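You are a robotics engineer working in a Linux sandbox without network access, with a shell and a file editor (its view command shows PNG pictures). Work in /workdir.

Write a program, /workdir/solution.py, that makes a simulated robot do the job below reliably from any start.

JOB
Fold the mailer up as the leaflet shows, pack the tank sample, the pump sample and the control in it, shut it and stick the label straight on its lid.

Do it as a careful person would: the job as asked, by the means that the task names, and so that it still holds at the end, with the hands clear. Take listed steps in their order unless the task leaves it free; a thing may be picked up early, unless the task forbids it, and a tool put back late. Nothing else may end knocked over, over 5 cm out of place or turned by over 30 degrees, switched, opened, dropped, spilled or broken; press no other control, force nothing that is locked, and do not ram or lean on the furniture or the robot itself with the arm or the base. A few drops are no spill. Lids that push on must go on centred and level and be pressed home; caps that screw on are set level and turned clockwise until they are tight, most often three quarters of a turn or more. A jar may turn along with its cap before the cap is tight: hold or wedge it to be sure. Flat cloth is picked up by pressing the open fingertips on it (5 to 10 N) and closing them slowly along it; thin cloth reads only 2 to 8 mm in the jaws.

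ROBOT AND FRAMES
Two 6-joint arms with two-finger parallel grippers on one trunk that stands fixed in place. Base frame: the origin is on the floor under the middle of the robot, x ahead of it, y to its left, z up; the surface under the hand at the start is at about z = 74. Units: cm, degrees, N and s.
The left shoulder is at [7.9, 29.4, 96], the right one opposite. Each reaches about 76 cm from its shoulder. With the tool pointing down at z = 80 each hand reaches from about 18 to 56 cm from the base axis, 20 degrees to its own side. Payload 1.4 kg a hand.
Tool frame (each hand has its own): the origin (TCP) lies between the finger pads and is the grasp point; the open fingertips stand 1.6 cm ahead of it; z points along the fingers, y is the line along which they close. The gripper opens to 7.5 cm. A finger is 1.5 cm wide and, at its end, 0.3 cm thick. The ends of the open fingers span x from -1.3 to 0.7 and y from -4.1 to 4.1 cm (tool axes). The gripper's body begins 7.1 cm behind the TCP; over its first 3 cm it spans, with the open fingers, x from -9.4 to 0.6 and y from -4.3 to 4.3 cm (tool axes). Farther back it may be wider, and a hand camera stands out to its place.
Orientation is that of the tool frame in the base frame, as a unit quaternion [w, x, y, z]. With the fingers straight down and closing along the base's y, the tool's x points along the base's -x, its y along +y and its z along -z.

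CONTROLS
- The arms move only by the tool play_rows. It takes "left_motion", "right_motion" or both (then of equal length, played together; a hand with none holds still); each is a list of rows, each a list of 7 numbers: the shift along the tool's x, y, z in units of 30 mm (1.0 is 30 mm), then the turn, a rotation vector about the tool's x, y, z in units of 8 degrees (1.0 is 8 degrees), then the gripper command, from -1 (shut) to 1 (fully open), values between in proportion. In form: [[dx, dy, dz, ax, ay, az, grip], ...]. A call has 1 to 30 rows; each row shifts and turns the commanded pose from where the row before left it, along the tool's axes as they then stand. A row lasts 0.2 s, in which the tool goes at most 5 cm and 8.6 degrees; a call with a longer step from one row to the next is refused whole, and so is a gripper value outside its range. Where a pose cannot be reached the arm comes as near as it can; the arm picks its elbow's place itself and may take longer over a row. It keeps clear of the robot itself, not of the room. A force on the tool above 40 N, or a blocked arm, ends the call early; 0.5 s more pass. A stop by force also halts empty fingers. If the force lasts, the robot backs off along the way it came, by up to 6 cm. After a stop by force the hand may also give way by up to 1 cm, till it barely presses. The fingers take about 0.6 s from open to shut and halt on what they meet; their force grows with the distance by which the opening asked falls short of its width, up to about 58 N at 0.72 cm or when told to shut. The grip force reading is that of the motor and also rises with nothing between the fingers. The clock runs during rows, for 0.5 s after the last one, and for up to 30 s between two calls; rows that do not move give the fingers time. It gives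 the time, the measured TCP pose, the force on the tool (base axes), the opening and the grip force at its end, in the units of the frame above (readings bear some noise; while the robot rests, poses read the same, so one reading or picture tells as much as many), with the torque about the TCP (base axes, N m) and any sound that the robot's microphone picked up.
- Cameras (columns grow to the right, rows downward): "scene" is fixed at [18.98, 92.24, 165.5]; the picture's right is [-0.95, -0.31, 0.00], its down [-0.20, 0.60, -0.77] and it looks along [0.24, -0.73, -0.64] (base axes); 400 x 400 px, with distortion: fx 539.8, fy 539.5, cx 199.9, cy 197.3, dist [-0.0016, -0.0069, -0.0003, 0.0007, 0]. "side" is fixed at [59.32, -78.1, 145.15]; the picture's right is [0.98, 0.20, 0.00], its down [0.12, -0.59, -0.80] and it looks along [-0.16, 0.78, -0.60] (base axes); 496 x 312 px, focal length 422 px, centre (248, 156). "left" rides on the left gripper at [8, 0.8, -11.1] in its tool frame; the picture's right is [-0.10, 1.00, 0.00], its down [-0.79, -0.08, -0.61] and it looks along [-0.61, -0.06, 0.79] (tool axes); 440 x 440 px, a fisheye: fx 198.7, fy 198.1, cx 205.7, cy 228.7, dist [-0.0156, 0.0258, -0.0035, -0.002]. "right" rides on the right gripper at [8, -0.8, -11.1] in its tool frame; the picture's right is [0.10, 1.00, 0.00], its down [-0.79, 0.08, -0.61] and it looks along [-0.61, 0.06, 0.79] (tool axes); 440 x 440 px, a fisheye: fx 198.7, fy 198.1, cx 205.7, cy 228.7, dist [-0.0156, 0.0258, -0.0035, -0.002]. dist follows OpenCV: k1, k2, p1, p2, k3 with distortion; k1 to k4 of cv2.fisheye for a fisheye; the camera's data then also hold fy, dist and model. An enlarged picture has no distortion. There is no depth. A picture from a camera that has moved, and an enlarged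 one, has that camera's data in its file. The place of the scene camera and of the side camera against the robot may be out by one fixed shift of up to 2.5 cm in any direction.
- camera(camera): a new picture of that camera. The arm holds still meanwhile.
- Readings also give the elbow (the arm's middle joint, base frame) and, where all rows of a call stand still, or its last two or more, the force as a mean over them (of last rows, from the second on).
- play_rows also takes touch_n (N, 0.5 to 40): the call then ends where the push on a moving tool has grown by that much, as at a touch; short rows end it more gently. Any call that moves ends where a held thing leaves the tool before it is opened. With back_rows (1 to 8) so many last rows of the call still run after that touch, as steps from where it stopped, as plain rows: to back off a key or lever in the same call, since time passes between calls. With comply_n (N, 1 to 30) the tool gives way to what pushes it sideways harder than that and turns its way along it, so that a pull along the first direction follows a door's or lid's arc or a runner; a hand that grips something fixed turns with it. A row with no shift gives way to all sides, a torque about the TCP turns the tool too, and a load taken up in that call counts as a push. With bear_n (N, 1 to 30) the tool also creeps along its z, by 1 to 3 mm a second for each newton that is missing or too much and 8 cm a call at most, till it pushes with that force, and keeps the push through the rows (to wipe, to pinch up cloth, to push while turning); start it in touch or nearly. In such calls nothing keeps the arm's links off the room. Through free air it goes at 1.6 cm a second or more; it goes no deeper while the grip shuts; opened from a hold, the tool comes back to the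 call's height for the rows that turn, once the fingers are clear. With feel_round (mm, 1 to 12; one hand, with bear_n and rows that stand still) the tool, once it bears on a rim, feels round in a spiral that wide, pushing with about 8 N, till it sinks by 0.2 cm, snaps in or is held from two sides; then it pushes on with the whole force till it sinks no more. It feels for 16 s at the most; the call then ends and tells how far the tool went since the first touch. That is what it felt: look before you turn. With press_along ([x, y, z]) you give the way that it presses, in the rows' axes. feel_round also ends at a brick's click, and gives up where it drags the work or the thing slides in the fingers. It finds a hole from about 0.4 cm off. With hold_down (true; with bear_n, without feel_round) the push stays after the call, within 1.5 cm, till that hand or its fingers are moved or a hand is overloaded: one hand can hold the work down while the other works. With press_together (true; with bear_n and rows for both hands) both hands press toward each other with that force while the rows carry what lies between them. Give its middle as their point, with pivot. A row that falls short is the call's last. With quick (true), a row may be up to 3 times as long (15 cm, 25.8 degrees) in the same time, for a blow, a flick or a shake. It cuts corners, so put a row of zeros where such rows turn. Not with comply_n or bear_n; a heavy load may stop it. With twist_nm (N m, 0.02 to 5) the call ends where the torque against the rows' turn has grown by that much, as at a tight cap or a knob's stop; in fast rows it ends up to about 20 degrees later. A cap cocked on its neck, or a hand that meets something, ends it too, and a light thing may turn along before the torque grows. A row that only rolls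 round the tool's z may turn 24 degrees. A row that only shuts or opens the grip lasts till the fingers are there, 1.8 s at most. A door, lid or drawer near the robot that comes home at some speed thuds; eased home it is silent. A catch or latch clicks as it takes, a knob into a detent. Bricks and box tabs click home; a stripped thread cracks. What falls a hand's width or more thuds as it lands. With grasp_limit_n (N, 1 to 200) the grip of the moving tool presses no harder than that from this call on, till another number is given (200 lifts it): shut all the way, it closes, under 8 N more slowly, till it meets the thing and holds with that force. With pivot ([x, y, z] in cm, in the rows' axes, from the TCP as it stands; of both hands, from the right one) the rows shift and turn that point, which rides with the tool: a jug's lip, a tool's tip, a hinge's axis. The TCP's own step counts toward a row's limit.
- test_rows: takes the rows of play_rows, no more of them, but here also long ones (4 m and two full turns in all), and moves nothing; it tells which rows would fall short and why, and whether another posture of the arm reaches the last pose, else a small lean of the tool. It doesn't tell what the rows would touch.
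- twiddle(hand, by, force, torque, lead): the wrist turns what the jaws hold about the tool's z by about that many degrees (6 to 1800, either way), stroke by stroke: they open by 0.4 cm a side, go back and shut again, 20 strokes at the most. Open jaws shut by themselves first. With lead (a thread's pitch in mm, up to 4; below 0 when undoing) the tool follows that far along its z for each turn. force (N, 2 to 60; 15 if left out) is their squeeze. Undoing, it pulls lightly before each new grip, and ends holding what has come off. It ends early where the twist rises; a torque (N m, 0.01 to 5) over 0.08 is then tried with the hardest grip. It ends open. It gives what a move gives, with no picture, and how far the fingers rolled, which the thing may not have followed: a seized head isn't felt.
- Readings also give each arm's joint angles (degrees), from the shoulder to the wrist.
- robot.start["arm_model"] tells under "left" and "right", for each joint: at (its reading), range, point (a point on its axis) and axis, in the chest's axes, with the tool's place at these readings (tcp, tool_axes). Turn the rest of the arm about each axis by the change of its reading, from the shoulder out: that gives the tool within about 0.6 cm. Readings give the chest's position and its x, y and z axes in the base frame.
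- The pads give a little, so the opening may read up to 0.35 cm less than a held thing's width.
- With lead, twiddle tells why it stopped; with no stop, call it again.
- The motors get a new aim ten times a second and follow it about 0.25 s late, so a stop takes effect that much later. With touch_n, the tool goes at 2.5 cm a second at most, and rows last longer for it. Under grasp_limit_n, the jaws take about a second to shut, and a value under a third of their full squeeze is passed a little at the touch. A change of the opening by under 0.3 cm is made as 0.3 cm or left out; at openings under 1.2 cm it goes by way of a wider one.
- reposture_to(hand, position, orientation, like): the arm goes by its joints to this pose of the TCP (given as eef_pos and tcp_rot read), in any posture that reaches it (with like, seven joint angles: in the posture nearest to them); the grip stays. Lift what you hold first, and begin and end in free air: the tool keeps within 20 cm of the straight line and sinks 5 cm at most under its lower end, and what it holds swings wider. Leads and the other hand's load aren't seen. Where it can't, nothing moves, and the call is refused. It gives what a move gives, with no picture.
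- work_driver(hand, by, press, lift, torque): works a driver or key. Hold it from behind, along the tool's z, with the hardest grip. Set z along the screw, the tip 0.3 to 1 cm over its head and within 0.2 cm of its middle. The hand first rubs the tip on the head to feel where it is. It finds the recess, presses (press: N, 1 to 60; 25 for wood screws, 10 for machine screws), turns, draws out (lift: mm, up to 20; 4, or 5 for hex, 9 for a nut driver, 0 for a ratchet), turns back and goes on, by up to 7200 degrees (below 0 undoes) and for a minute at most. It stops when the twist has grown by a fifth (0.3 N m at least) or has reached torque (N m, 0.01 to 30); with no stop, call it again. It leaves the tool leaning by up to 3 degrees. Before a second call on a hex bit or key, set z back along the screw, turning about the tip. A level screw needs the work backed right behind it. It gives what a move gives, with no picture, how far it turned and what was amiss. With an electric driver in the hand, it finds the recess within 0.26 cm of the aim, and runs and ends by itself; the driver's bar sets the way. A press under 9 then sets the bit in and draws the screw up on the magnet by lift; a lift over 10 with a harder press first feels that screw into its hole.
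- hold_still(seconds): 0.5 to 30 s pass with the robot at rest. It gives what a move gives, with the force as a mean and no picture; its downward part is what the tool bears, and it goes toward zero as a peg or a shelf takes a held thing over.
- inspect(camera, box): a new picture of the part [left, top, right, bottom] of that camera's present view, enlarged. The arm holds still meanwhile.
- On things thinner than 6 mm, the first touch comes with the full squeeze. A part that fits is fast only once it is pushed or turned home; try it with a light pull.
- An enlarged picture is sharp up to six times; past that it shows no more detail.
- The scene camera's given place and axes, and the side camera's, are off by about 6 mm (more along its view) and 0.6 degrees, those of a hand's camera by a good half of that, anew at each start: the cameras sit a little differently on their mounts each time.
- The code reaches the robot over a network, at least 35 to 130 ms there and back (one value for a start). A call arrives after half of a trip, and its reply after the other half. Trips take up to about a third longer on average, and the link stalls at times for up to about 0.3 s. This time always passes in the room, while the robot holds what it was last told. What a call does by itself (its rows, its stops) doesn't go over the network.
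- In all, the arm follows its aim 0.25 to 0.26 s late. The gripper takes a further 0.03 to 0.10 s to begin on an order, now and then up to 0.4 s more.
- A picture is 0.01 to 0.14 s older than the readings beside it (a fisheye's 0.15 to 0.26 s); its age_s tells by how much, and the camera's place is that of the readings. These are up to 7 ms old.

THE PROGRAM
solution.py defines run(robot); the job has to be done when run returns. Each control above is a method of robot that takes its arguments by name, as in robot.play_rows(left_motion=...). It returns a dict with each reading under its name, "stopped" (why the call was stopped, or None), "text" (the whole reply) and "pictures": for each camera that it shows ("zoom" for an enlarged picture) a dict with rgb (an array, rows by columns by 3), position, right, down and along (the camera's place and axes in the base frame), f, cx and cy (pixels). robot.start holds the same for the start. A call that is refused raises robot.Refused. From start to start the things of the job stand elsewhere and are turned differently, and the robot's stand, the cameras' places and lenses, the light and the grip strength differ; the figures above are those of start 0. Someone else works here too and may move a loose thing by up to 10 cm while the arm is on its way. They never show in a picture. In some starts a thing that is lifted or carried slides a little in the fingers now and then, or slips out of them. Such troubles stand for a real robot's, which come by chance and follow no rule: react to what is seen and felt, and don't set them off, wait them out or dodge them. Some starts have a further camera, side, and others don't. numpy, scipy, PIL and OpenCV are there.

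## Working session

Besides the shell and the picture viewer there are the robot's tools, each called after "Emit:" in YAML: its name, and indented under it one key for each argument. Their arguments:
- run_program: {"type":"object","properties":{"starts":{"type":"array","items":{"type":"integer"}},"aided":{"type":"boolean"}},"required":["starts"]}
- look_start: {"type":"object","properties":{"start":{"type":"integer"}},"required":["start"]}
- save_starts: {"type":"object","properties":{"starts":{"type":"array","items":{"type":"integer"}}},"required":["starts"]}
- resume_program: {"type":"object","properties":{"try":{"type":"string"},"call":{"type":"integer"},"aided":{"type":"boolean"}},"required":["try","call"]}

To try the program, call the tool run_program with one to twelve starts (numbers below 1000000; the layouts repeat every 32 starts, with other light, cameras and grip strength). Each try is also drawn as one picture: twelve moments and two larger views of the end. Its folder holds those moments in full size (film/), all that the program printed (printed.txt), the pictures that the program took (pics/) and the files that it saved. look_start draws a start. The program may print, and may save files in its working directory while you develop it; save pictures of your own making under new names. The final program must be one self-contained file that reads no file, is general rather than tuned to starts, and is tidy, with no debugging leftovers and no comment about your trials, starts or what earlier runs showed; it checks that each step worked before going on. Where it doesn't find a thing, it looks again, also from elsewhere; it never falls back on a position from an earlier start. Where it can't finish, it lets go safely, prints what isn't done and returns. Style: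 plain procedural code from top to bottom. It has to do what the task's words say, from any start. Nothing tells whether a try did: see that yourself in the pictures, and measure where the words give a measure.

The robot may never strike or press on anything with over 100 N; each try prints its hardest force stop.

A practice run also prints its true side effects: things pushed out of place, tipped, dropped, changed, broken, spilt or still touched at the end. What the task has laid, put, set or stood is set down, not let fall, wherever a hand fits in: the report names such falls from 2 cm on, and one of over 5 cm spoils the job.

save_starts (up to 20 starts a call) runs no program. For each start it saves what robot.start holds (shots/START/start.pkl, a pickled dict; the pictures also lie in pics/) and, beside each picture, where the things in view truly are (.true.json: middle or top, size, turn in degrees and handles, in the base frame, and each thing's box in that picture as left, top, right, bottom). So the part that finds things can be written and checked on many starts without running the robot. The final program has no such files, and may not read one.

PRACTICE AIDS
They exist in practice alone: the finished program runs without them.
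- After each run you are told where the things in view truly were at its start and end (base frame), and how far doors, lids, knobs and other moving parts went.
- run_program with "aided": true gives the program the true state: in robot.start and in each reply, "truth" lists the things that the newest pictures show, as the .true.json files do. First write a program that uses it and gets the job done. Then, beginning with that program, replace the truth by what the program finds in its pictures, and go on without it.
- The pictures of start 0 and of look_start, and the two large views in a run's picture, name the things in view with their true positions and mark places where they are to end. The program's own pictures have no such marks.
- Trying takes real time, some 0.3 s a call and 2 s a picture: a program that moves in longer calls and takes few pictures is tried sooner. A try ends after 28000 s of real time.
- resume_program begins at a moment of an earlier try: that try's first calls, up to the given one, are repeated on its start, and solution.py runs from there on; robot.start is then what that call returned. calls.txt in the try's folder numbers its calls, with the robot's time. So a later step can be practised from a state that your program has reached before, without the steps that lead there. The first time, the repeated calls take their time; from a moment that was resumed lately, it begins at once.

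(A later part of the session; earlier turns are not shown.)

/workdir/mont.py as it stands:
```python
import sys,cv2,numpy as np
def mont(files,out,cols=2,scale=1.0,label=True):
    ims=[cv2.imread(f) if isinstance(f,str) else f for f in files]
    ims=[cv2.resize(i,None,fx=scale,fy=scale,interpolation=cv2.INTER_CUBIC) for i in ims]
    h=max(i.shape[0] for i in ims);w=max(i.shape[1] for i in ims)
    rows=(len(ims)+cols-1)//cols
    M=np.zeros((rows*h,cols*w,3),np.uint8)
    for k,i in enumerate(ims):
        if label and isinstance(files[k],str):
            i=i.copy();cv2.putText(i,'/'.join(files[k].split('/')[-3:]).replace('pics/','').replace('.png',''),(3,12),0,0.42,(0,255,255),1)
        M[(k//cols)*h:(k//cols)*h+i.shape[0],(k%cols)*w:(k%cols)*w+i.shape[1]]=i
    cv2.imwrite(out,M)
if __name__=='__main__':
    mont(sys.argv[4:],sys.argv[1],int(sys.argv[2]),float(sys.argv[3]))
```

View /workdir/v/a.png

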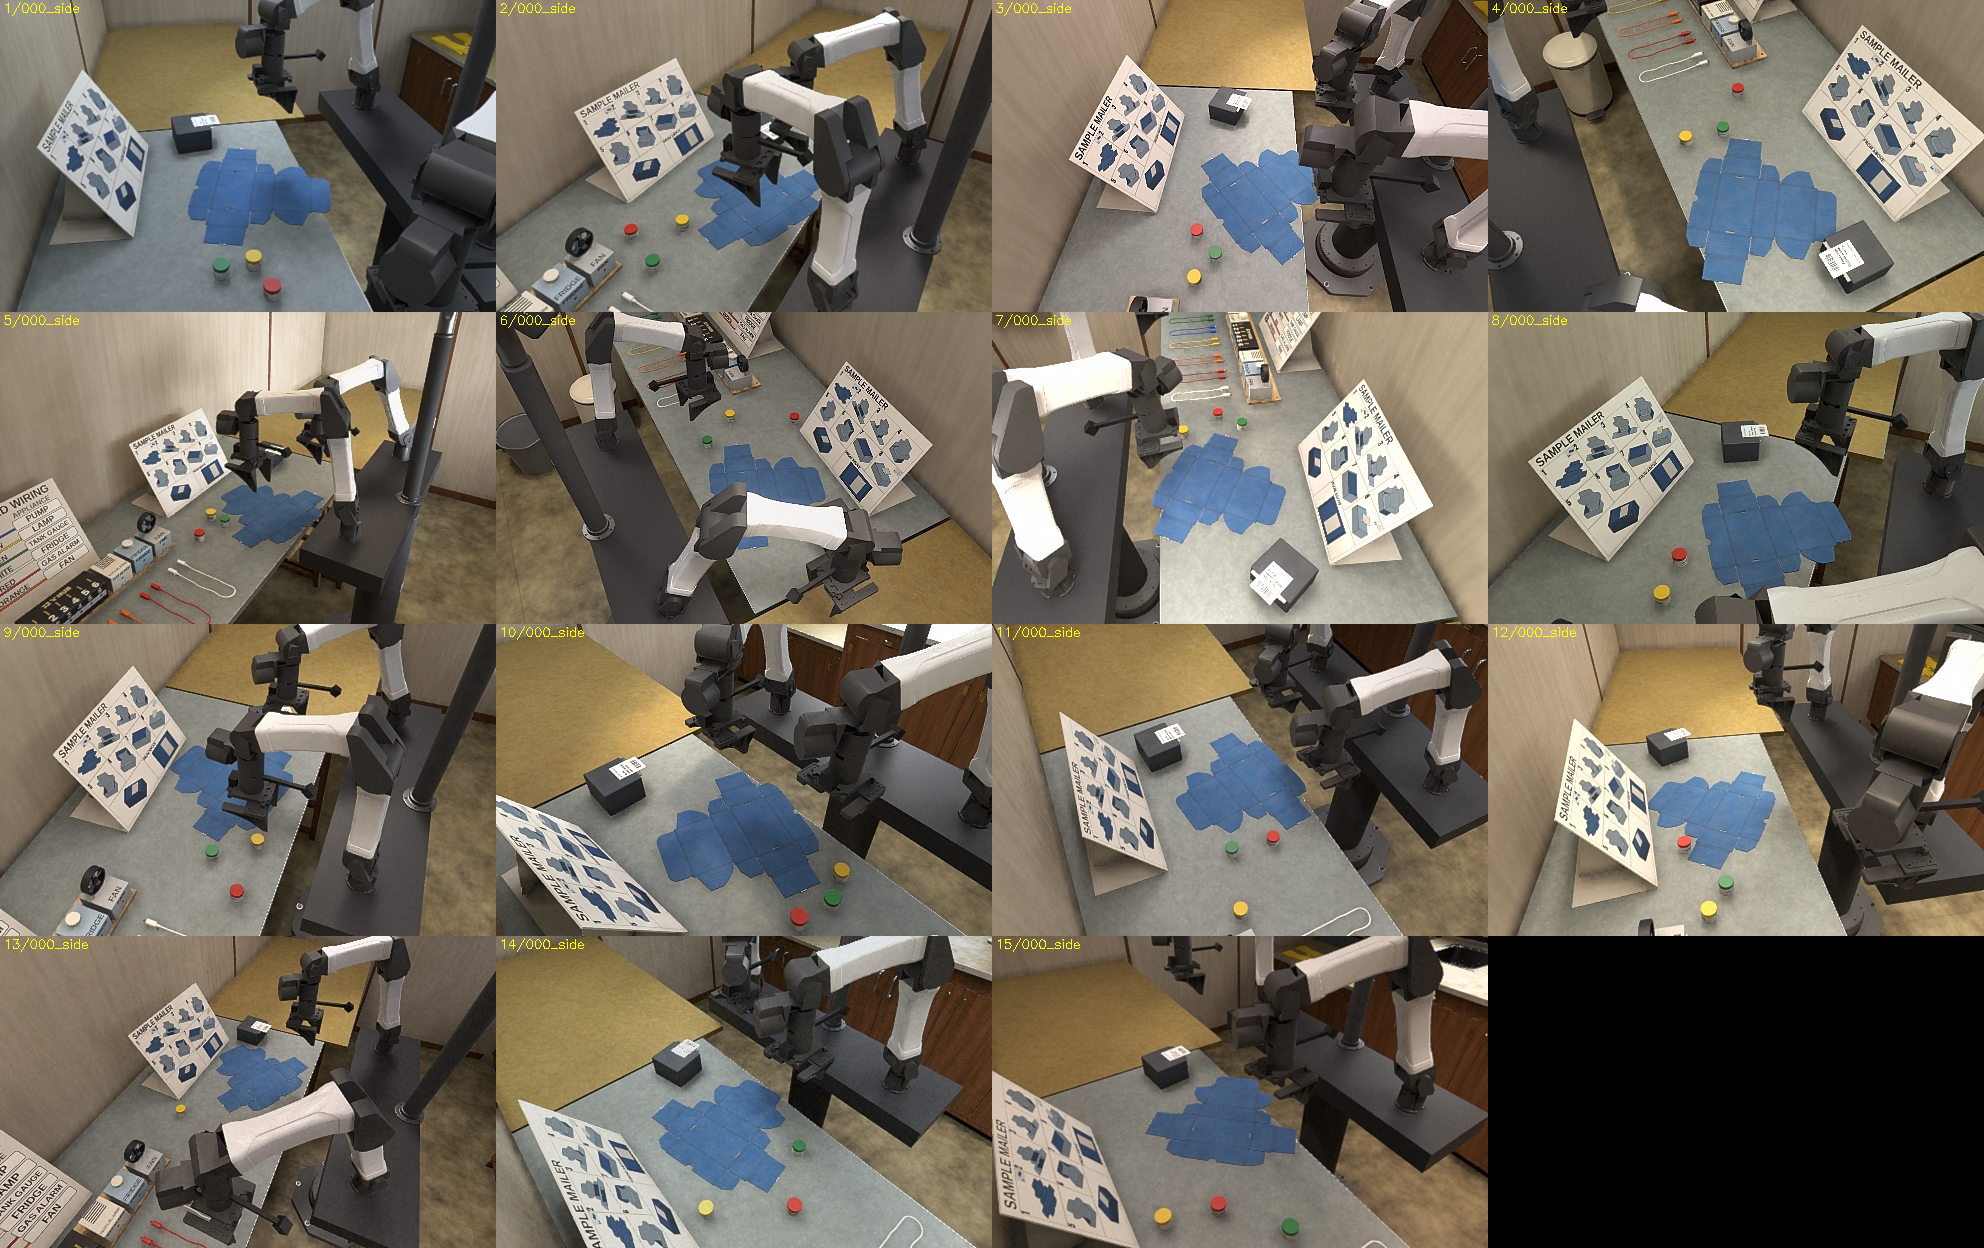

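Emit:
save_starts:
  starts: [16,17,18,19,20,21,22,23,24,25,26,27,28,29,30,31]

```text
shots/16: start.pkl, pics/000_scene.true.json, pics/000_right.true.json, pics/000_left.true.json, pics/000_side.true.json
shots/17: start.pkl, pics/000_scene.true.json, pics/000_right.true.json, pics/000_left.true.json, pics/000_side.true.json
shots/18: start.pkl, pics/000_scene.true.json, pics/000_right.true.json, pics/000_left.true.json, pics/000_side.true.json
shots/19: start.pkl, pics/000_scene.true.json, pics/000_right.true.json, pics/000_left.true.json, pics/000_side.true.json
shots/20: start.pkl, pics/000_scene.true.json, pics/000_right.true.json, pics/000_left.true.json, pics/000_side.true.json
shots/21: start.pkl, pics/000_scene.true.json, pics/000_right.true.json, pics/000_left.true.json, pics/000_side.true.json
shots/22: start.pkl, pics/000_scene.true.json, pics/000_right.true.json, pics/000_left.true.json, pics/000_side.true.json
shots/23: start.pkl, pics/000_scene.true.json, pics/000_right.true.json, pics/000_left.true.json, pics/000_side.true.json
shots/24: start.pkl, pics/000_scene.true.json, pics/000_right.true.json, pics/000_left.true.json, pics/000_side.true.json
shots/25: start.pkl, pics/000_scene.true.json, pics/000_right.true.json, pics/000_left.true.json, pics/000_side.true.json
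shots/26: start.pkl, pics/000_scene.true.json, pics/000_right.true.json, pics/000_left.true.json, pics/000_side.true.json
shots/27: start.pkl, pics/000_scene.true.json, pics/000_right.true.json, pics/000_left.true.json, pics/000_side.true.json
shots/28: start.pkl, pics/000_scene.true.json, pics/000_right.true.json, pics/000_left.true.json, pics/000_side.true.json
shots/29: start.pkl, pics/000_scene.true.json, pics/000_right.true.json, pics/000_left.true.json, pics/000_side.true.json
shots/30: start.pkl, pics/000_scene.true.json, pics/000_right.true.json, pics/000_left.true.json, pics/000_side.true.json
shots/31: start.pkl, pics/000_scene.true.json, pics/000_right.true.json, pics/000_left.true.json, pics/000_side.true.json
```

```bash
cd /workdir; cat > solution.py <<'E'
import numpy as np
def run(robot):
    for box in ([300,20,496,230],[320,20,420,120],[370,60,480,170],[300,90,410,200],[350,130,460,230],[190,130,370,300],[320,220,410,300]):
        r=robot.inspect(camera='side',box=box)
        print(r['text'][:300], {k:v for k,v in r['pictures']['zoom'].items() if k!='rgb'}, r['pictures']['zoom']['rgb'].shape)
E
python3 - <<'E'
import json,glob,pickle
for s in range(32):
    th={}
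    for f in glob.glob(f'shots/{s}/pics/*.true.json'):
        for t in json.load(open(f))['things']: th[t['name']]=t
    d=pickle.load(open(f'shots/{s}/start.pkl','rb'))
    g=lambda n:(th[n]['centre'][:2],th[n]['yaw']) if n in th else None
    print(s,len(d['pictures']),g('mailer'),th['mailer']['size'],th['mailer']['centre'][2],[g(n)[0] for n in('tank sample','pump sample','control') if g(n)],g('label'),[n for n in th if 'mailer' not in n and 'lead' not in n and n not in('tank sample','pump sample','control','label')], d['pictures']['scene']['position'])
E
```

```text
0 4 ([38.9, -0.7], -102.0) [17.6, 10.3, 0.3] 74.1 [[42.1, 31.8], [55.2, 18.7], [60.1, 28.1]] ([55.5, -27.8], -85.0) [] [ 18.98  92.24 165.5 ]
1 4 ([50.8, -9.8], 74.0) [17.6, 10.3, 0.3] 74.1 [[50.9, 18.1], [48.7, 26.4], [58.1, 19.2]] ([55.6, -37.4], -83.0) [] [  8.32 -58.51 142.83]
2 4 ([37.7, -2.3], -110.0) [17.6, 10.3, 0.3] 74.1 [[53.2, 17.0], [63.0, 26.7], [51.3, 31.8]] ([49.5, -28.3], -109.0) [] [ 25.28 -59.83 139.99]
3 4 ([51.6, 11.6], 130.0) [17.6, 10.3, 0.3] 74.1 [[64.9, 35.5], [66.1, 22.7], [60.0, 28.9]] ([56.7, -26.3], -109.0) [] [ 30.93 -50.34 147.08]
4 4 ([48.0, -4.9], -124.0) [17.6, 10.3, 0.3] 74.1 [[43.8, 19.0], [65.1, 29.9], [54.7, 17.8]] ([61.9, -31.1], -90.0) ['label feeder', 'white plug'] [ 10.86  40.49 170.59]
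5 4 ([35.8, 17.1], -102.0) [17.6, 10.3, 0.3] 74.1 [[57.0, 31.7], [53.2, 43.5], [50.4, 32.3]] ([56.3, -17.3], -91.0) [] [ 19.06 -56.23 130.46]
6 4 ([40.6, 0.7], -109.0) [17.6, 10.3, 0.3] 74.1 [[51.2, 33.7], [72.1, 21.6], [38.3, 25.3]] ([53.0, -24.7], -93.0) ['label feeder'] [ 72.04  43.44 158.03]
7 4 ([37.3, 1.8], -120.0) [17.6, 10.3, 0.3] 74.1 [[33.3, 22.5], [46.0, 29.9], [53.8, 23.5]] ([51.4, -35.1], -54.0) [] [ 18.17  54.08 163.93]
8 4 ([48.1, -8.4], 123.0) [17.6, 10.3, 0.3] 74.1 [[59.7, 16.3], [60.9, 5.4], [39.8, 19.8]] ([58.6, -42.9], -63.0) [] [  0.4  -91.72 169.48]
9 4 ([44.3, 2.7], -104.0) [17.6, 10.3, 0.3] 74.1 [[34.1, 21.5], [33.8, 37.8], [44.3, 29.1]] ([43.0, -27.8], -58.0) ['label feeder'] [ 79.97 -42.56 148.89]
10 4 ([35.7, -7.1], -107.0) [17.6, 10.3, 0.3] 74.1 [[33.3, 16.2], [48.4, 17.1], [40.2, 19.1]] ([53.4, -41.6], -89.0) [] [   1.29 -125.89  193.93]
11 4 ([44.0, -2.6], -81.0) [17.6, 10.3, 0.3] 74.1 [[68.1, 35.1], [50.9, 20.4], [62.7, 18.6]] ([63.8, -25.4], -85.0) [] [ 31.97  64.71 144.  ]
12 4 ([43.2, 3.9], -119.0) [17.6, 10.3, 0.3] 74.1 [[53.4, 36.7], [57.9, 16.2], [48.7, 30.4]] ([57.9, -33.4], -64.0) [] [ 34.03 -69.15 142.45]
13 4 ([47.1, -5.6], -121.0) [17.6, 10.3, 0.3] 74.1 [[70.3, 22.2], [47.4, 22.3], [55.3, 30.2]] ([59.3, -32.0], -95.0) ['white plug', 'red plug'] [ 75.54 -54.28 149.87]
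14 4 ([51.2, 4.2], 103.0) [17.6, 10.3, 0.3] 74.1 [[65.4, 19.6], [49.3, 33.0], [36.1, 22.5]] ([38.0, -27.8], -77.0) [] [ 23.16 -56.72 149.51]
15 4 ([45.7, 1.9], 137.0) [17.6, 10.3, 0.3] 74.1 [[70.3, 19.6], [58.8, 23.3], [49.0, 36.2]] ([43.2, -32.4], -83.0) ['label feeder'] [ 23.89 -50.34 162.41]
16 4 ([44.0, -3.1], -113.0) [17.6, 10.3, 0.3] 74.1 [[42.6, 34.5], [39.8, 27.3], [39.2, 19.2]] ([58.3, -25.5], -108.0) [] [ 17.97 -50.84 162.36]
17 4 ([33.0, -4.3], -74.0) [17.6, 10.3, 0.3] 74.1 [[55.6, 18.6], [44.8, 33.8], [59.1, 12.4]] ([32.8, -33.6], -91.0) [] [ 14.35 -64.78 145.91]
18 4 ([38.6, 3.6], -80.0) [17.6, 10.3, 0.3] 74.1 [[37.8, 40.4], [56.9, 30.1], [26.8, 34.5]] ([49.8, -20.7], -106.0) ['label feeder'] [ 20.33 -48.06 163.43]
19 4 ([41.7, 11.8], -86.0) [17.6, 10.3, 0.3] 74.1 [[40.4, 40.3], [62.9, 40.2], [68.8, 27.5]] ([43.5, -22.2], -102.0) [] [ -2.5   68.44 134.39]
20 4 ([47.4, 6.3], -83.0) [17.6, 10.3, 0.3] 74.1 [[39.8, 32.2], [55.7, 32.3], [71.1, 26.2]] ([68.2, -29.1], -77.0) [] [ 24.96 -84.44 174.81]
21 4 ([48.2, 7.9], 140.0) [17.6, 10.3, 0.3] 74.1 [[47.3, 39.2], [63.9, 26.1], [37.2, 34.9]] ([40.7, -23.8], -76.0) [] [ 25.3   75.44 140.72]
22 4 ([32.1, 0.4], -104.0) [17.6, 10.3, 0.3] 74.1 [[42.9, 39.8], [60.7, 34.8], [53.4, 31.9]] ([46.9, -24.4], -87.0) [] [ -1.69 -80.68 159.12]
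23 4 ([38.3, 16.0], -86.0) [17.6, 10.3, 0.3] 74.1 [[40.0, 43.7], [51.2, 35.7], [62.2, 35.6]] ([44.0, -20.6], -87.0) [] [-14.35 122.22 195.88]
24 4 ([37.2, 8.5], -88.0) [17.6, 10.3, 0.3] 74.1 [[55.7, 29.7], [49.2, 33.8], [42.7, 42.5]] ([51.9, -17.9], -122.0) ['white plug', 'red plug', 'label feeder'] [  2.09 -37.53 162.52]
25 4 ([37.0, -4.3], -31.0) [17.6, 10.3, 0.3] 74.1 [[48.5, 33.8], [41.5, 27.1], [29.0, 16.2]] ([44.5, -27.4], -123.0) [] [  5.2   66.32 131.14]
26 4 ([47.8, 8.7], -168.0) [17.6, 10.3, 0.3] 74.1 [[47.5, 24.6], [55.1, 28.9], [65.4, 23.1]] ([47.7, -32.6], -70.0) [] [ 18.73 -62.78 146.47]
27 4 ([44.8, -5.5], -36.0) [17.6, 10.3, 0.3] 74.1 [[53.3, 24.6], [35.6, 17.8], [27.4, 28.3]] ([33.6, -24.3], -105.0) ['label feeder'] [-16.72  82.99 164.32]
28 4 ([36.2, 2.5], -56.0) [17.6, 10.3, 0.3] 74.1 [[27.9, 26.7], [45.9, 35.8], [53.3, 38.5]] ([42.7, -27.6], -81.0) [] [ 65.59 -41.11 154.98]
29 4 ([39.6, -6.9], -90.0) [17.6, 10.3, 0.3] 74.1 [[58.1, 24.5], [47.1, 17.0], [58.3, 9.7]] ([48.1, -35.8], -74.0) ['red plug'] [  3.91 -96.81 150.98]
30 4 ([47.2, 8.8], -73.0) [17.6, 10.3, 0.3] 74.1 [[47.7, 34.0], [66.3, 39.3], [71.2, 28.2]] ([61.9, -17.0], -85.0) [] [ 17.93 -86.21 151.2 ]
31 4 ([46.7, 11.0], -82.0) [17.6, 10.3, 0.3] 74.1 [[50.8, 34.6], [44.9, 41.2], [57.1, 46.4]] ([62.7, -10.9], -101.0) [] [ 31.52 -48.69 168.84]
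```

Emit:
run_program:
  starts: [4]
  aided: true

```text
start 4: the program ran to its end; ended at 1 s after 7 calls; force stops 0; side effects: none; picture: runs/003_start4/film.png
truly, at the start (base frame, cm): mailer middle [48.0, -4.9, 74.1], turned -124.0 degrees; tank sample middle [43.8, 19.0, 75.7], turned 101.0 degrees; mailer inside top [48.4, -5.1, 74.3], turned -124.0 degrees; pump sample middle [65.1, 29.9, 75.7], turned 41.0 degrees; control middle [54.7, 17.8, 75.7], turned -39.0 degrees; label middle [61.9, -31.1, 81.5], turned -90.0 degrees; white lead middle [48.4, 49.0, 74.2]; mailer right inner wall middle [38.0, -20.0, 74.1], turned to -0.0 degrees (shut 90.0, open 0.0); red lead middle [48.4, 61.0, 74.2]; mailer right wall top middle [39.8, -17.4, 74.1], turned to -0.0 degrees (shut 90.0, open 0.0); mailer right back ear middle [48.7, -18.2, 74.1], turned to 0.0 degrees (shut 90.0, open 0.0); label feeder middle [66.2, -31.0, 77.7], turned -90.0 degrees; mailer right lid wing middle [55.9, -21.9, 74.1], turned to 0.0 degrees (shut 90.0, open 0.0); mailer right outer wall middle [41.5, -14.7, 74.1], turned to -0.0 degrees (shut 90.0, open 0.0); white plug middle [60.4, 46.8, 74.6], turned -90.0 degrees; white plug middle [60.4, 51.2, 74.6], turned -90.0 degrees
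truly, at the end (base frame, cm): mailer middle [48.0, -4.9, 74.1], turned -124.0 degrees; tank sample middle [43.8, 19.0, 75.7], turned 101.0 degrees; mailer inside top [48.4, -5.1, 74.3], turned -124.0 degrees; pump sample middle [65.1, 29.9, 75.7], turned 41.0 degrees; control middle [54.7, 17.8, 75.7], turned -39.0 degrees; label middle [61.9, -31.1, 81.5], turned -90.0 degrees; white lead middle [48.4, 49.0, 74.2]; mailer right inner wall middle [38.0, -20.0, 74.1], turned to -0.0 degrees (shut 90.0, open 0.0); red lead middle [48.4, 61.0, 74.2]; mailer right wall top middle [39.8, -17.4, 74.1], turned to -0.0 degrees (shut 90.0, open 0.0); mailer right back ear middle [48.7, -18.2, 74.1], turned to 0.0 degrees (shut 90.0, open 0.0); label feeder middle [66.2, -31.0, 77.7], turned -90.0 degrees; mailer right lid wing middle [55.9, -21.9, 74.1], turned to 0.0 degrees (shut 90.0, open 0.0); mailer right outer wall middle [41.5, -14.7, 74.1], turned to -0.0 degrees (shut 90.0, open 0.0); white plug middle [60.4, 46.8, 74.6], turned -90.0 degrees; white plug middle [60.4, 51.2, 74.6], turned -90.0 degrees
truly, parts that move: mailer right inner wall turns from 90 (shut) to 0 (open) degrees: -0 at the start, -0 to -0 on the way, -0 at the end; mailer right wall top turns from 90 (shut) to 0 (open) degrees: -0 at the start, -0 to -0 on the way, -0 at the end; mailer right back ear turns from 90 (shut) to 0 (open) degrees: 0 at the start, 0 to 0 on the way, 0 at the end; mailer right lid wing turns from 90 (shut) to 0 (open) degrees: 0 at the start, 0 to 0 on the way, 0 at the end; mailer right outer wall turns from 90 (shut) to 0 (open) degrees: -0 at the start, -0 to -0 on the way, -0 at the end
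1.49 times; it has an f, cx and cy of its own {'position': array([ 25.76, -54.34, 170.77]), 'right': array([ 0.9077, -0.4195,  0.    ]), 'down': array([-0.3415, -0.739 , -0.5807]), 'along': array([ 0.2436,  0.5271, -0.8141]), 'f': 636.8, 'cx': 127.5, 'cy': 202.1, 'age_s': 0.097} (312, 496, 3)
3.12 times; it has an f, cx and cy of its own {'position': array([ 25.76, -54.34, 170.77]), 'right': array([ 0.9077, -0.4195,  0.    ]), 'down': array([-0.3415, -0.739 , -0.5807]), 'along': array([ 0.2436,  0.5271, -0.8141]), 'f': 1337.3, 'cx': -132.6, 'cy': 424.3, 'age_s': 0.073} (312, 496, 3)
2.84 times; it has an f, cx and cy of its own {'position': array([ 25.76, -54.34, 170.77]), 'right': array([ 0.9077, -0.4195,  0.    ]), 'down': array([-0.3415, -0.739 , -0.5807]), 'along': array([ 0.2436,  0.5271, -0.8141]), 'f': 1215.7, 'cx': -207.4, 'cy': 272.3, 'age_s': 0.076} (312, 496, 3)
2.84 times; it has an f, cx and cy of its own {'position': array([ 25.76, -54.34, 170.77]), 'right': array([ 0.9077, -0.4195,  0.    ]), 'down': array([-0.3415, -0.739 , -0.5807]), 'along': array([ 0.2436,  0.5271, -0.8141]), 'f': 1215.7, 'cx': -55.5, 'cy': 187.2, 'age_s': 0.099} (312, 496, 3)
3.12 times; it has an f, cx and cy of its own {'position': array([ 25.76, -54.34, 170.77]), 'right': array([ 0.9077, -0.4195,  0.    ]), 'down': array([-0.3415, -0.739 , -0.5807]), 'along': array([ 0.2436,  0.5271, -0.8141]), 'f': 1337.3, 'cx': -241.8, 'cy': 81.1, 'age_s': 0.079} (312, 496, 3)
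1.84 times; it has an f, cx and cy of its own {'position': array([ 25.76, -54.34, 170.77]), 'right': array([ 0.9077, -0.4195,  0.    ]), 'down': array([-0.3415, -0.739 , -0.5807]), 'along': array([ 0.2436,  0.5271, -0.8141]), 'f': 786.6, 'cx': 189.3, 'cy': 47.7, 'age_s': 0.078} (312, 496, 3)
3.90 times; it has an f, cx and cy of its own {'position': array([ 25.76, -54.34, 170.77]), 'right': array([ 0.9077, -0.4195,  0.    ]), 'down': array([-0.3415, -0.739 , -0.5807]), 'along': array([ 0.2436,  0.5271, -0.8141]), 'f': 1671.6, 'cx': -208.3, 'cy': -249.6, 'age_s': 0.091} (312, 496, 3)
```

```bash
cd /workdir; ls -R runs/003_start4; cat runs/003_start4/calls.txt; python3 mont.py v/a.png 2 2.0 runs/003_start4/pics/00{2,3,4,5,6,7}*.png
```

```text
runs/003_start4:
calls.txt
film
film.png
pics
printed.txt
solution.py

runs/003_start4/film:
00_0s.png
01_0s.png
02_0s.png
03_0s.png
04_0s.png
05_0s.png
06_1s.png
07_1s.png
08_1s.png
09_1s.png
10_1s.png
11_1s.png

runs/003_start4/pics:
000_left.json
000_left.png
000_right.json
000_right.png
000_scene.json
000_scene.png
000_side.json
000_side.png
001_zoom.json
001_zoom.png
002_zoom.json
002_zoom.png
003_zoom.json
003_zoom.png
004_zoom.json
004_zoom.png
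005_zoom.json
005_zoom.png
006_zoom.json
006_zoom.png
007_zoom.json
007_zoom.png
1 0.1 s inspect
2 0.2 s inspect
3 0.3 s inspect
4 0.3 s inspect
5 0.4 s inspect
6 0.5 s inspect
7 0.6 s inspect
```

View /workdir/v/a.png

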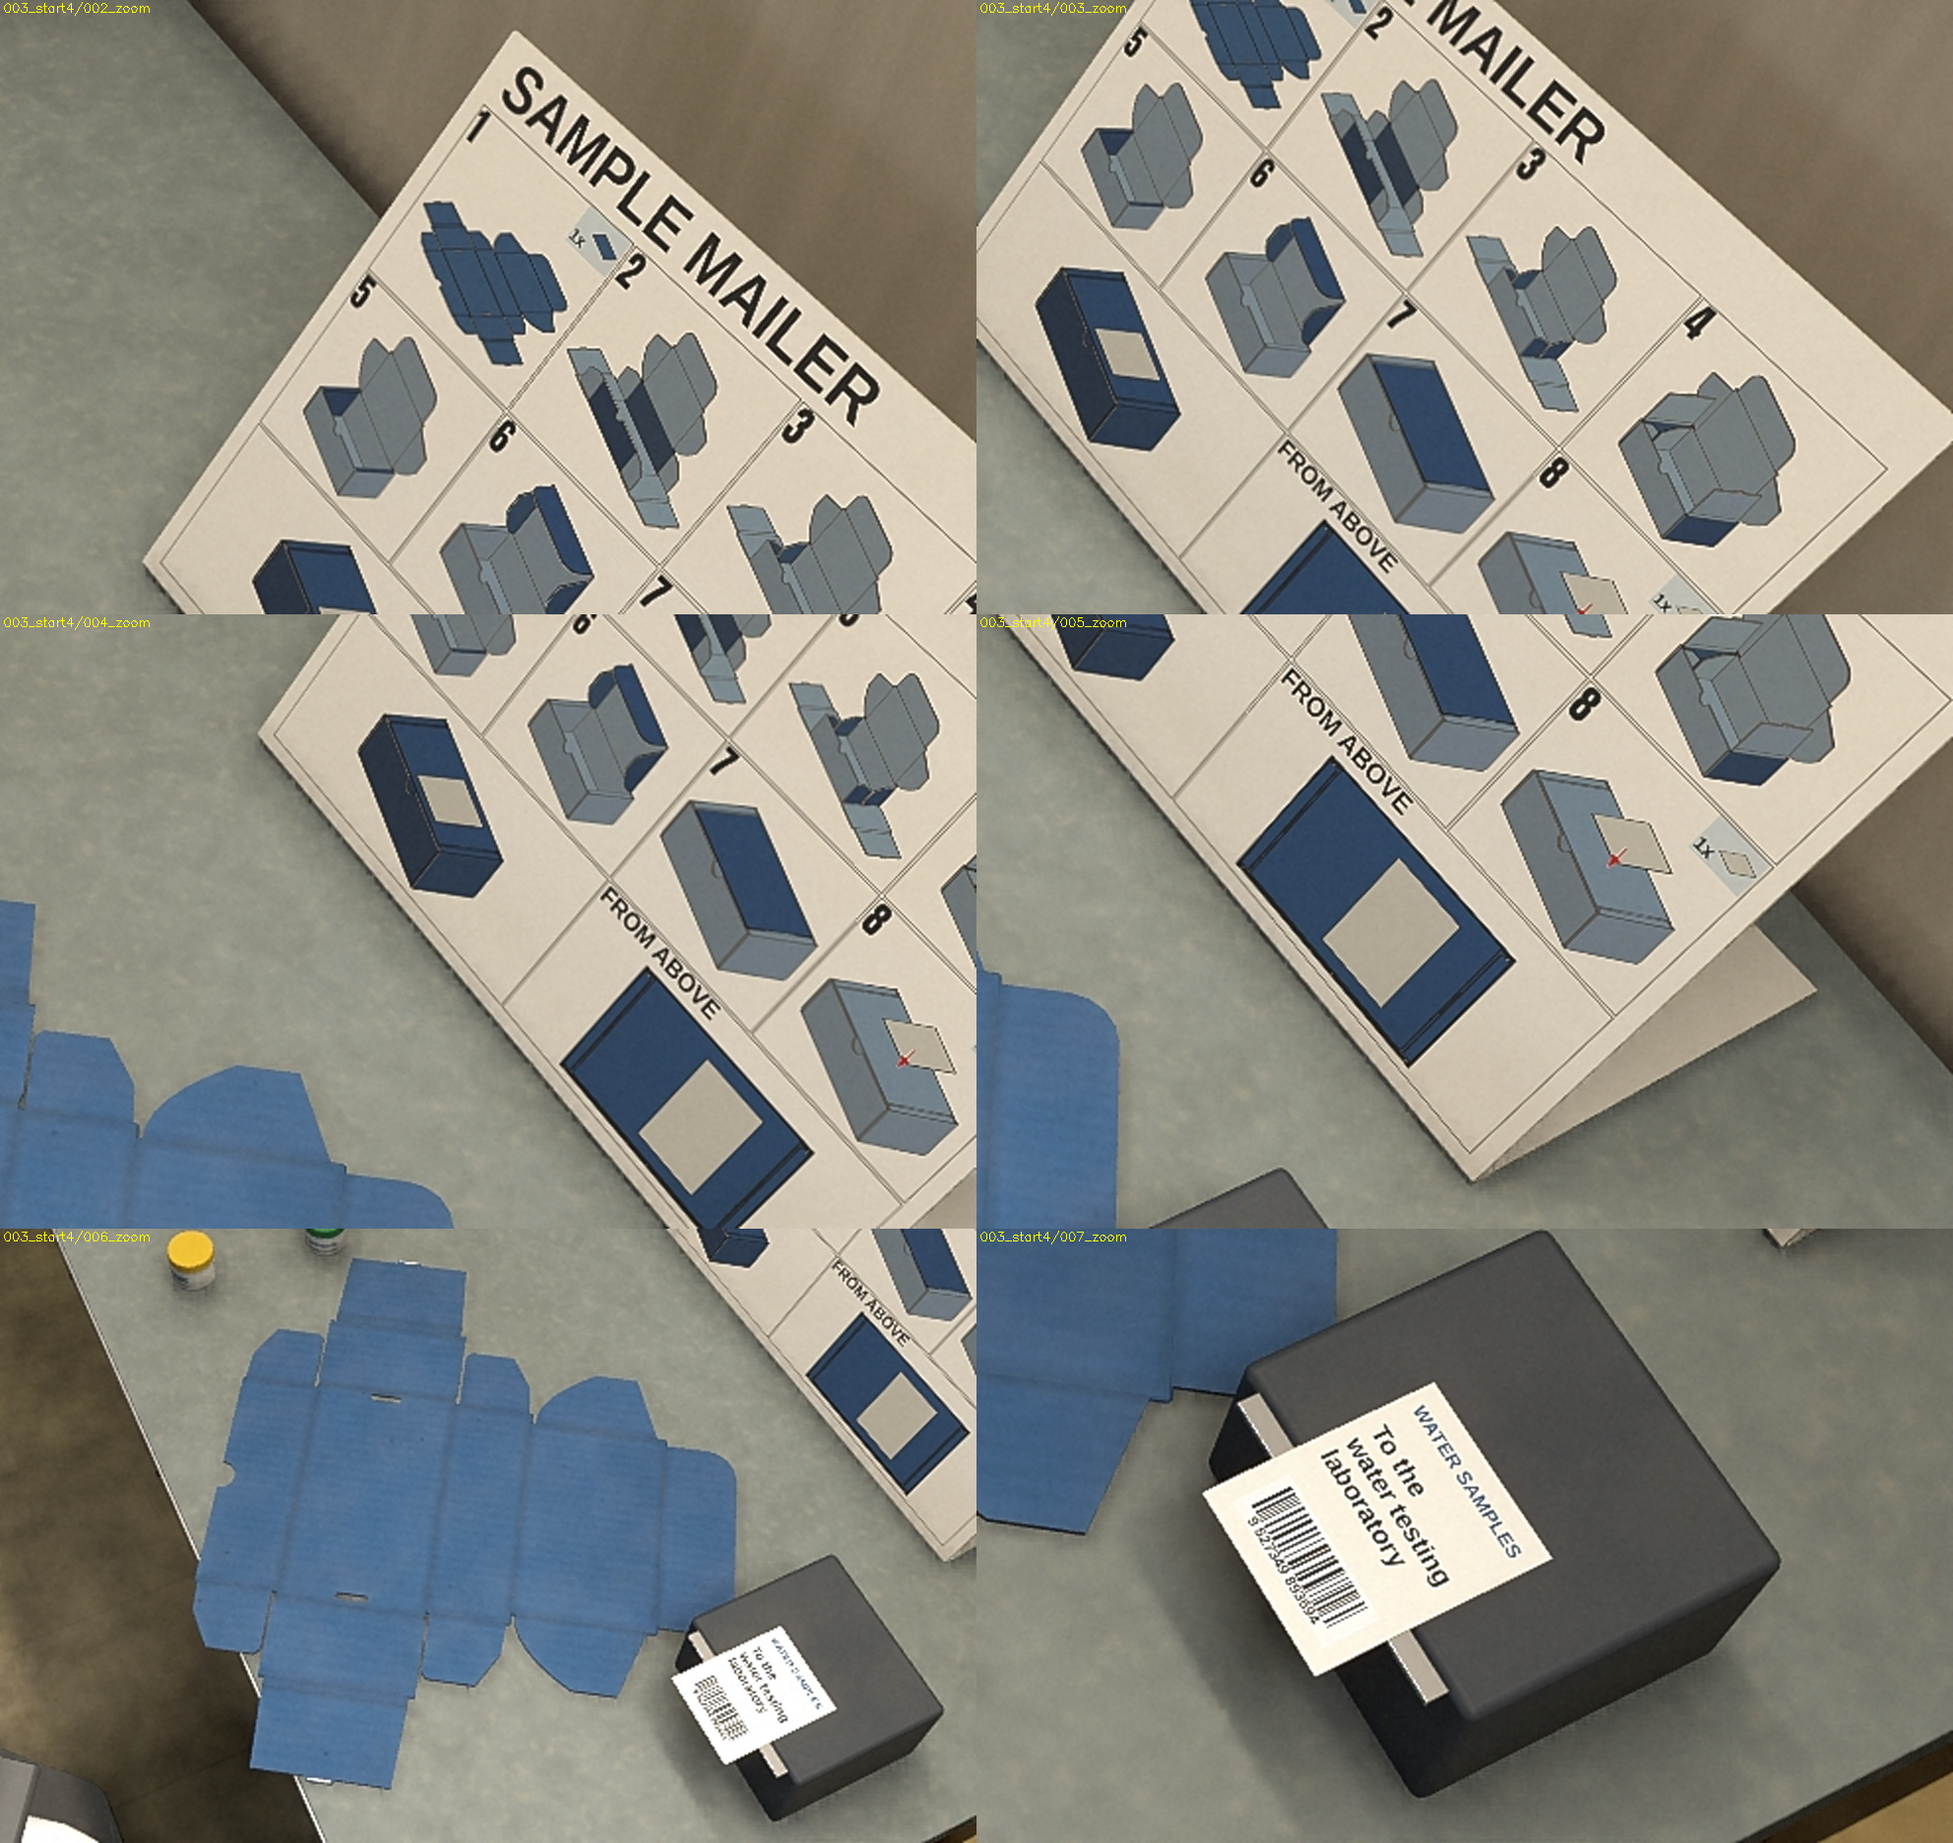

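```bash
cd /workdir; cat > solution.py <<'E'
import numpy as np, time, os
from scipy.spatial.transform import Rotation as Rot
def run(robot):
    print(os.getcwd(), os.listdir('.'), os.cpu_count())
    def show(tag,r,t0):
        print(tag,'real %.2f'%(time.time()-t0),'t',r['t'],r['left_eef_pos'],r['left_tcp_rot'],r['left_wrist_force'],r['left_width'],list(r.get('pictures',{})),r['stopped'],len(r.get('truth',[])))
    t0=time.time(); r=robot.play_rows(left_motion=[[0,0,0,0,0,0,1]]*2); show('zero',r,t0); print(r['text']); print(r.keys()); print(r.get('truth'))
    for i in range(3):
        t0=time.time(); r=robot.play_rows(left_motion=[[0,0,0,0,0,0,1]]*2); show('zero',r,t0)
    for d in ([0,0,1],[0,0,-1],[1,0,0],[-1,0,0],[0,1,0],[0,-1,0]):
        t0=time.time(); r=robot.play_rows(left_motion=[[*d,0,0,0,1]]*2); show(str(d),r,t0)
    for i in range(6):
        t0=time.time(); r=robot.play_rows(left_motion=[[0,0,0.1,0,0,0,1]]); show('dz3mm',r,t0)
    for i in range(6):
        t0=time.time(); r=robot.play_rows(left_motion=[[0,0.1,0,0,0,0,1]]); show('dy3mm',r,t0)
    t0=time.time(); r=robot.play_rows(left_motion=[[0,0,0,0,0,0,1]]*30); show('long',r,t0)
    t0=time.time(); r=robot.camera(camera='left'); show('cam',r,t0)
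    t0=time.time(); r=robot.inspect(camera='scene',box=[150,110,290,250]); show('cam',r,t0)
    t0=time.time(); r=robot.test_rows(left_motion=[[0,0,3,0,0,0,1]]*2+[[-10,0,0,0,0,0,1]]); print(time.time()-t0,r)
E
```

```text
(no output)
```

Emit:
run_program:
  starts: [0]
  aided: true

```text
start 0: the program crashed; ended at 25 s after 24 calls; force stops 0; side effects: none; picture: runs/004_start0/film.png
truly, at the start (base frame, cm): mailer middle [38.9, -0.7, 74.1], turned -102.0 degrees; tank sample middle [42.1, 31.8, 75.7], turned -121.0 degrees; mailer inside top [39.3, -0.8, 74.3], turned -102.0 degrees; pump sample middle [55.2, 18.7, 75.7], turned -37.0 degrees; control middle [60.1, 28.1, 75.7], turned -14.0 degrees; label middle [55.5, -27.8, 81.5], turned -85.0 degrees; mailer left inner wall middle [42.7, 17.0, 74.1], turned to -0.0 degrees (shut 90.0, open 0.0); mailer left wall top middle [42.0, 13.9, 74.1], turned to -0.0 degrees (shut 90.0, open 0.0); mailer left front ear middle [33.4, 11.4, 74.1], turned to -0.0 degrees (shut 90.0, open 0.0); mailer left outer wall middle [41.3, 10.8, 74.1], turned to -0.0 degrees (shut 90.0, open 0.0); mailer left back ear middle [48.9, 8.1, 74.1], turned to 0.0 degrees (shut 90.0, open 0.0); mailer front wall middle [31.0, 1.0, 74.1], turned to 0.0 degrees (shut 90.0, open 0.0); mailer left lid wing middle [56.6, 5.5, 74.1], turned to 0.0 degrees (shut 90.0, open 0.0); mailer back wall middle [46.8, -2.4, 74.1], turned to -0.0 degrees (shut 90.0, open 0.0); mailer lid middle [54.5, -4.1, 74.1], turned to -0.0 degrees (shut 90.0, open 0.0); white lead middle [38.4, 49.0, 74.2]
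truly, at the end (base frame, cm): mailer middle [38.9, -0.7, 74.1], turned -102.0 degrees; tank sample middle [42.1, 31.8, 75.7], turned -121.0 degrees; mailer inside top [39.3, -0.8, 74.3], turned -102.0 degrees; pump sample middle [55.2, 18.7, 75.7], turned -37.0 degrees; control middle [60.1, 28.1, 75.7], turned -14.0 degrees; label middle [55.5, -27.8, 81.5], turned -85.0 degrees; mailer left inner wall middle [42.7, 17.0, 74.1], turned to -0.0 degrees (shut 90.0, open 0.0); mailer left wall top middle [42.0, 13.9, 74.1], turned to -0.0 degrees (shut 90.0, open 0.0); mailer left front ear middle [33.4, 11.4, 74.1], turned to -0.0 degrees (shut 90.0, open 0.0); mailer left outer wall middle [41.3, 10.8, 74.1], turned to -0.0 degrees (shut 90.0, open 0.0); mailer left back ear middle [48.9, 8.1, 74.1], turned to 0.0 degrees (shut 90.0, open 0.0); mailer front wall middle [31.0, 1.0, 74.1], turned to 0.0 degrees (shut 90.0, open 0.0); mailer left lid wing middle [56.6, 5.5, 74.1], turned to 0.0 degrees (shut 90.0, open 0.0); mailer back wall middle [46.8, -2.4, 74.1], turned to -0.0 degrees (shut 90.0, open 0.0); white lead middle [38.4, 49.0, 74.2]; white plug middle [50.4, 46.8, 74.6], turned -90.0 degrees
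truly, parts that move: mailer left inner wall turns from 90 (shut) to 0 (open) degrees: -0 at the start, -0 to -0 on the way, -0 at the end; mailer left wall top turns from 90 (shut) to 0 (open) degrees: -0 at the start, -0 to -0 on the way, -0 at the end; mailer left front ear turns from 90 (shut) to 0 (open) degrees: -0 at the start, -0 to -0 on the way, -0 at the end; mailer left outer wall turns from 90 (shut) to 0 (open) degrees: -0 at the start, -0 to -0 on the way, -0 at the end; mailer left back ear turns from 90 (shut) to 0 (open) degrees: 0 at the start, 0 to 0 on the way, 0 at the end; mailer front wall turns from 90 (shut) to 0 (open) degrees: 0 at the start, 0 to 0 on the way, 0 at the end; mailer left lid wing turns from 90 (shut) to 0 (open) degrees: 0 at the start, 0 to 0 on the way, 0 at the end; mailer back wall turns from 90 (shut) to 0 (open) degrees: -0 at the start, -0 to -0 on the way, -0 at the end
0, 0] real 1.47 t 6.7 [32.21, 19.99, 95.53] [-0.003, 0.0, 1.0, 0.002] [4.9, -0.3, 0.9] 7.49 [] None 16
[-1, 0, 0] real 1.03 t 7.7 [38.1, 19.64, 95.52] [0.001, -0.001, 1.0, 0.002] [-5.3, 1.2, -2.4] 7.49 [] None 16
[0, 1, 0] real 1.25 t 8.6 [37.93, 25.61, 95.42] [-0.003, -0.001, 1.0, 0.004] [1.0, -0.9, 0.7] 7.49 [] None 16
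[0, -1, 0] real 0.95 t 9.6 [37.87, 19.78, 95.57] [0.001, 0.001, 1.0, 0.003] [-5.5, 2.7, -2.0] 7.49 [] None 16
dz3mm real 0.71 t 10.3 [38.0, 19.75, 95.39] [0.002, 0.001, 1.0, 0.002] [0.9, 0.9, 1.7] 7.49 [] None 16
dz3mm real 0.80 t 11.1 [38.0, 19.79, 95.04] [0.001, 0.0, 1.0, 0.002] [-1.1, -0.6, 1.3] 7.49 [] None 16
dz3mm real 1.25 t 11.9 [38.02, 19.75, 94.85] [0.001, 0.001, 1.0, 0.002] [0.1, 0.9, 0.8] 7.49 [] None 16
dz3mm real 0.84 t 12.6 [38.0, 19.78, 94.56] [0.001, 0.0, 1.0, 0.002] [0.6, 0.2, 1.2] 7.49 [] None 16
dz3mm real 0.77 t 13.4 [38.05, 19.79, 94.18] [0.002, 0.0, 1.0, 0.002] [4.5, -1.5, 2.5] 7.49 [] None 16
dz3mm real 0.75 t 14.2 [37.95, 19.77, 93.76] [0.0, 0.0, 1.0, 0.003] [1.2, -0.2, 0.9] 7.49 [] None 16
dy3mm real 0.78 t 14.9 [38.03, 19.94, 93.77] [0.0, 0.0, 1.0, 0.003] [0.0, -0.5, 1.0] 7.49 [] None 16
dy3mm real 0.88 t 15.7 [38.0, 20.15, 93.71] [-0.001, 0.0, 1.0, 0.003] [1.5, 0.2, 1.0] 7.49 [] None 16
dy3mm real 0.82 t 16.4 [38.0, 20.44, 93.65] [-0.003, 0.0, 1.0, 0.003] [0.2, -1.1, 0.5] 7.49 [] None 16
dy3mm real 1.24 t 17.2 [37.99, 20.78, 93.55] [-0.004, -0.001, 1.0, 0.004] [0.9, -0.9, 1.1] 7.49 [] None 16
dy3mm real 0.63 t 17.9 [37.87, 21.06, 93.55] [-0.004, -0.001, 1.0, 0.004] [3.6, -1.9, 0.7] 7.49 [] None 16
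dy3mm real 0.75 t 18.7 [37.92, 21.35, 93.5] [-0.005, 0.0, 1.0, 0.004] [1.7, -1.1, 0.6] 7.49 [] None 16
long real 5.92 t 25.2 [37.91, 21.36, 93.5] [-0.005, -0.001, 1.0, 0.004] [2.1, -0.6, 0.0] 7.49 [] None 16
Traceback (most recent call last):
  File "solution.py", line 17, in run
    t0=time.time(); r=robot.camera(camera='left'); show('cam',r,t0)
                                                   ~~~~^^^^^^^^^^^^
  File "solution.py", line 6, in show
    print(tag,'real %.2f'%(time.time()-t0),'t',r['t'],r['left_eef_pos'],r['left_tcp_rot'],r['left_wrist_force'],r['left_width'],list(r.get('pictures',{})),r['stopped'],len(r.get('truth',[])))
                                               ~^^^^^
KeyError: 't'
```

```bash
cd /workdir; cut -c1-600 runs/004_start0/printed.txt | head -40
```

```text
/workdir/runs/004_start0 ['.link', 'solution.py', 'printed.txt', 'pics'] 2
zero real 1.00 t 1.0 [38.03, 19.72, 95.41] [-0.001, 0.0, 1.0, 0.002] [-0.1, 0.0, -0.1] 7.49 [] None 16
t: 1.0
left_eef_pos: [38.03, 19.72, 95.41]
left_tcp_rot: [-0.001, 0.0, 1.0, 0.002]
left_wrist_force: [-0.1, 0.0, -0.1]
left_mean force: [0.34, -0.26, -0.37]
left_moment: [-0.01, 0.04, -0.01]
left_width: 7.49
left_gripper_force: 0.1
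left_joint angles: [15.9, 24.0, 0.0, 81.3, 74.9, 90.3, 15.9]
left_elbow: [18.2, 26.5, 120.1]
right_eef_pos: [35.56, -48.23, 95.41]
right_tcp_rot: [0.002, 0.001, 1.0, -0.01]
right_wrist_force: [0.8, -0.8, -0.6]
right_mean force: [0.14, -0.19, 0.17]
right_moment: [-0.01, 0.03, 0.03]
right_width: 7.49
right_gripper_force: 0.1
right_joint angles: [-27.9, 24.8, 0.0, 80.1, 74.4, 90.9, -27.8]
right_elbow: [17.6, -36.1, 120.0]
left joints allow a turn about the tool's z of: [140.0, -100.0]
chest position: [-0.0, 0.0, 96.0]
chest axes: [[1.0, 0.0, 0.0], [0.0, 1.0, 0.0], [0.0, 0.0, 1.0]]
dict_keys(['stopped', 'text', 't', 'left_eef_pos', 'left_tcp_rot', 'left_wrist_force', 'left_mean force', 'left_moment', 'left_width', 'left_gripper_force', 'left_joint angles', 'left_elbow', 'right_eef_pos', 'right_tcp_rot', 'right_wrist_force', 'right_mean force', 'right_moment', 'right_width', 'right_gripper_force', 'right_joint angles', 'right_elbow', "left joints allow a turn about the tool's z of", 'chest position', 'chest axes', 'truth', 'pictures'])
[{'name': 'mailer', 'centre': [38.9, -0.7, 74.1], 'size': [17.6, 10.3, 0.3], 'yaw': -102.0, 'tilt': 0, 'foot_top_z': [74.0, 74.3]}, {'name': 'tank sample', 'centre': [42.1, 31.8, 75.7], 'size': [3.6, 3.6, 3.4], 'yaw': -121.0, 'tilt': 0, 'foot_top_z': [74.0, 77.4]}, {'name': 'mailer inside', 'top': [39.3, -0.8, 74.3], 'size': [13.2, 7.6], 'yaw': -102.0}, {'name': 'pump sample', 'centre': [55.2, 18.7, 75.7], 'size': [3.6, 3.6, 3.4], 'yaw': -37.0, 'tilt': 0, 'foot_top_z': [74.0, 77.4]}, {'name': 'control', 'centre': [60.1, 28.1, 75.7], 'size': [3.6, 3.6, 3.4], 'yaw': -14.0, 'tilt': 0, 'foot_top_z
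zero real 0.89 t 1.9 [38.03, 19.72, 95.41] [-0.001, 0.0, 1.0, 0.002] [-0.2, 0.4, 0.3] 7.49 [] None 16
zero real 0.83 t 2.9 [38.03, 19.72, 95.41] [-0.001, 0.0, 1.0, 0.002] [-0.5, 0.2, -0.5] 7.49 [] None 16
zero real 0.88 t 3.8 [38.03, 19.72, 95.41] [-0.001, 0.0, 1.0, 0.002] [0.3, 0.1, 1.0] 7.49 [] None 16
[0, 0, 1] real 0.79 t 4.8 [38.23, 19.79, 89.67] [0.002, -0.001, 1.0, 0.002] [0.3, -1.0, 2.2] 7.49 [] None 16
[0, 0, -1] real 0.90 t 5.8 [37.87, 19.9, 95.22] [-0.003, 0.0, 1.0, 0.004] [-1.5, -0.2, -1.6] 7.49 [] None 16
[1, 0, 0] real 1.47 t 6.7 [32.21, 19.99, 95.53] [-0.003, 0.0, 1.0, 0.002] [4.9, -0.3, 0.9] 7.49 [] None 16
[-1, 0, 0] real 1.03 t 7.7 [38.1, 19.64, 95.52] [0.001, -0.001, 1.0, 0.002] [-5.3, 1.2, -2.4] 7.49 [] None 16
[0, 1, 0] real 1.25 t 8.6 [37.93, 25.61, 95.42] [-0.003, -0.001, 1.0, 0.004] [1.0, -0.9, 0.7] 7.49 [] None 16
[0, -1, 0] real 0.95 t 9.6 [37.87, 19.78, 95.57] [0.001, 0.001, 1.0, 0.003] [-5.5, 2.7, -2.0] 7.49 [] None 16
dz3mm real 0.71 t 10.3 [38.0, 19.75, 95.39] [0.002, 0.001, 1.0, 0.002] [0.9, 0.9, 1.7] 7.49 [] None 16
dz3mm real 0.80 t 11.1 [38.0, 19.79, 95.04] [0.001, 0.0, 1.0, 0.002] [-1.1, -0.6, 1.3] 7.49 [] None 16
dz3mm real 1.25 t 11.9 [38.02, 19.75, 94.85] [0.001, 0.001, 1.0, 0.002] [0.1, 0.9, 0.8] 7.49 [] None 16
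dz3mm real 0.84 t 12.6 [38.0, 19.78, 94.56] [0.001, 0.0, 1.0, 0.002] [0.6, 0.2, 1.2] 7.49 [] None 16
dz3mm real 0.77 t 13.4 [38.05, 19.79, 94.18] [0.002, 0.0, 1.0, 0.002] [4.5, -1.5, 2.5] 7.49 [] None 16
```

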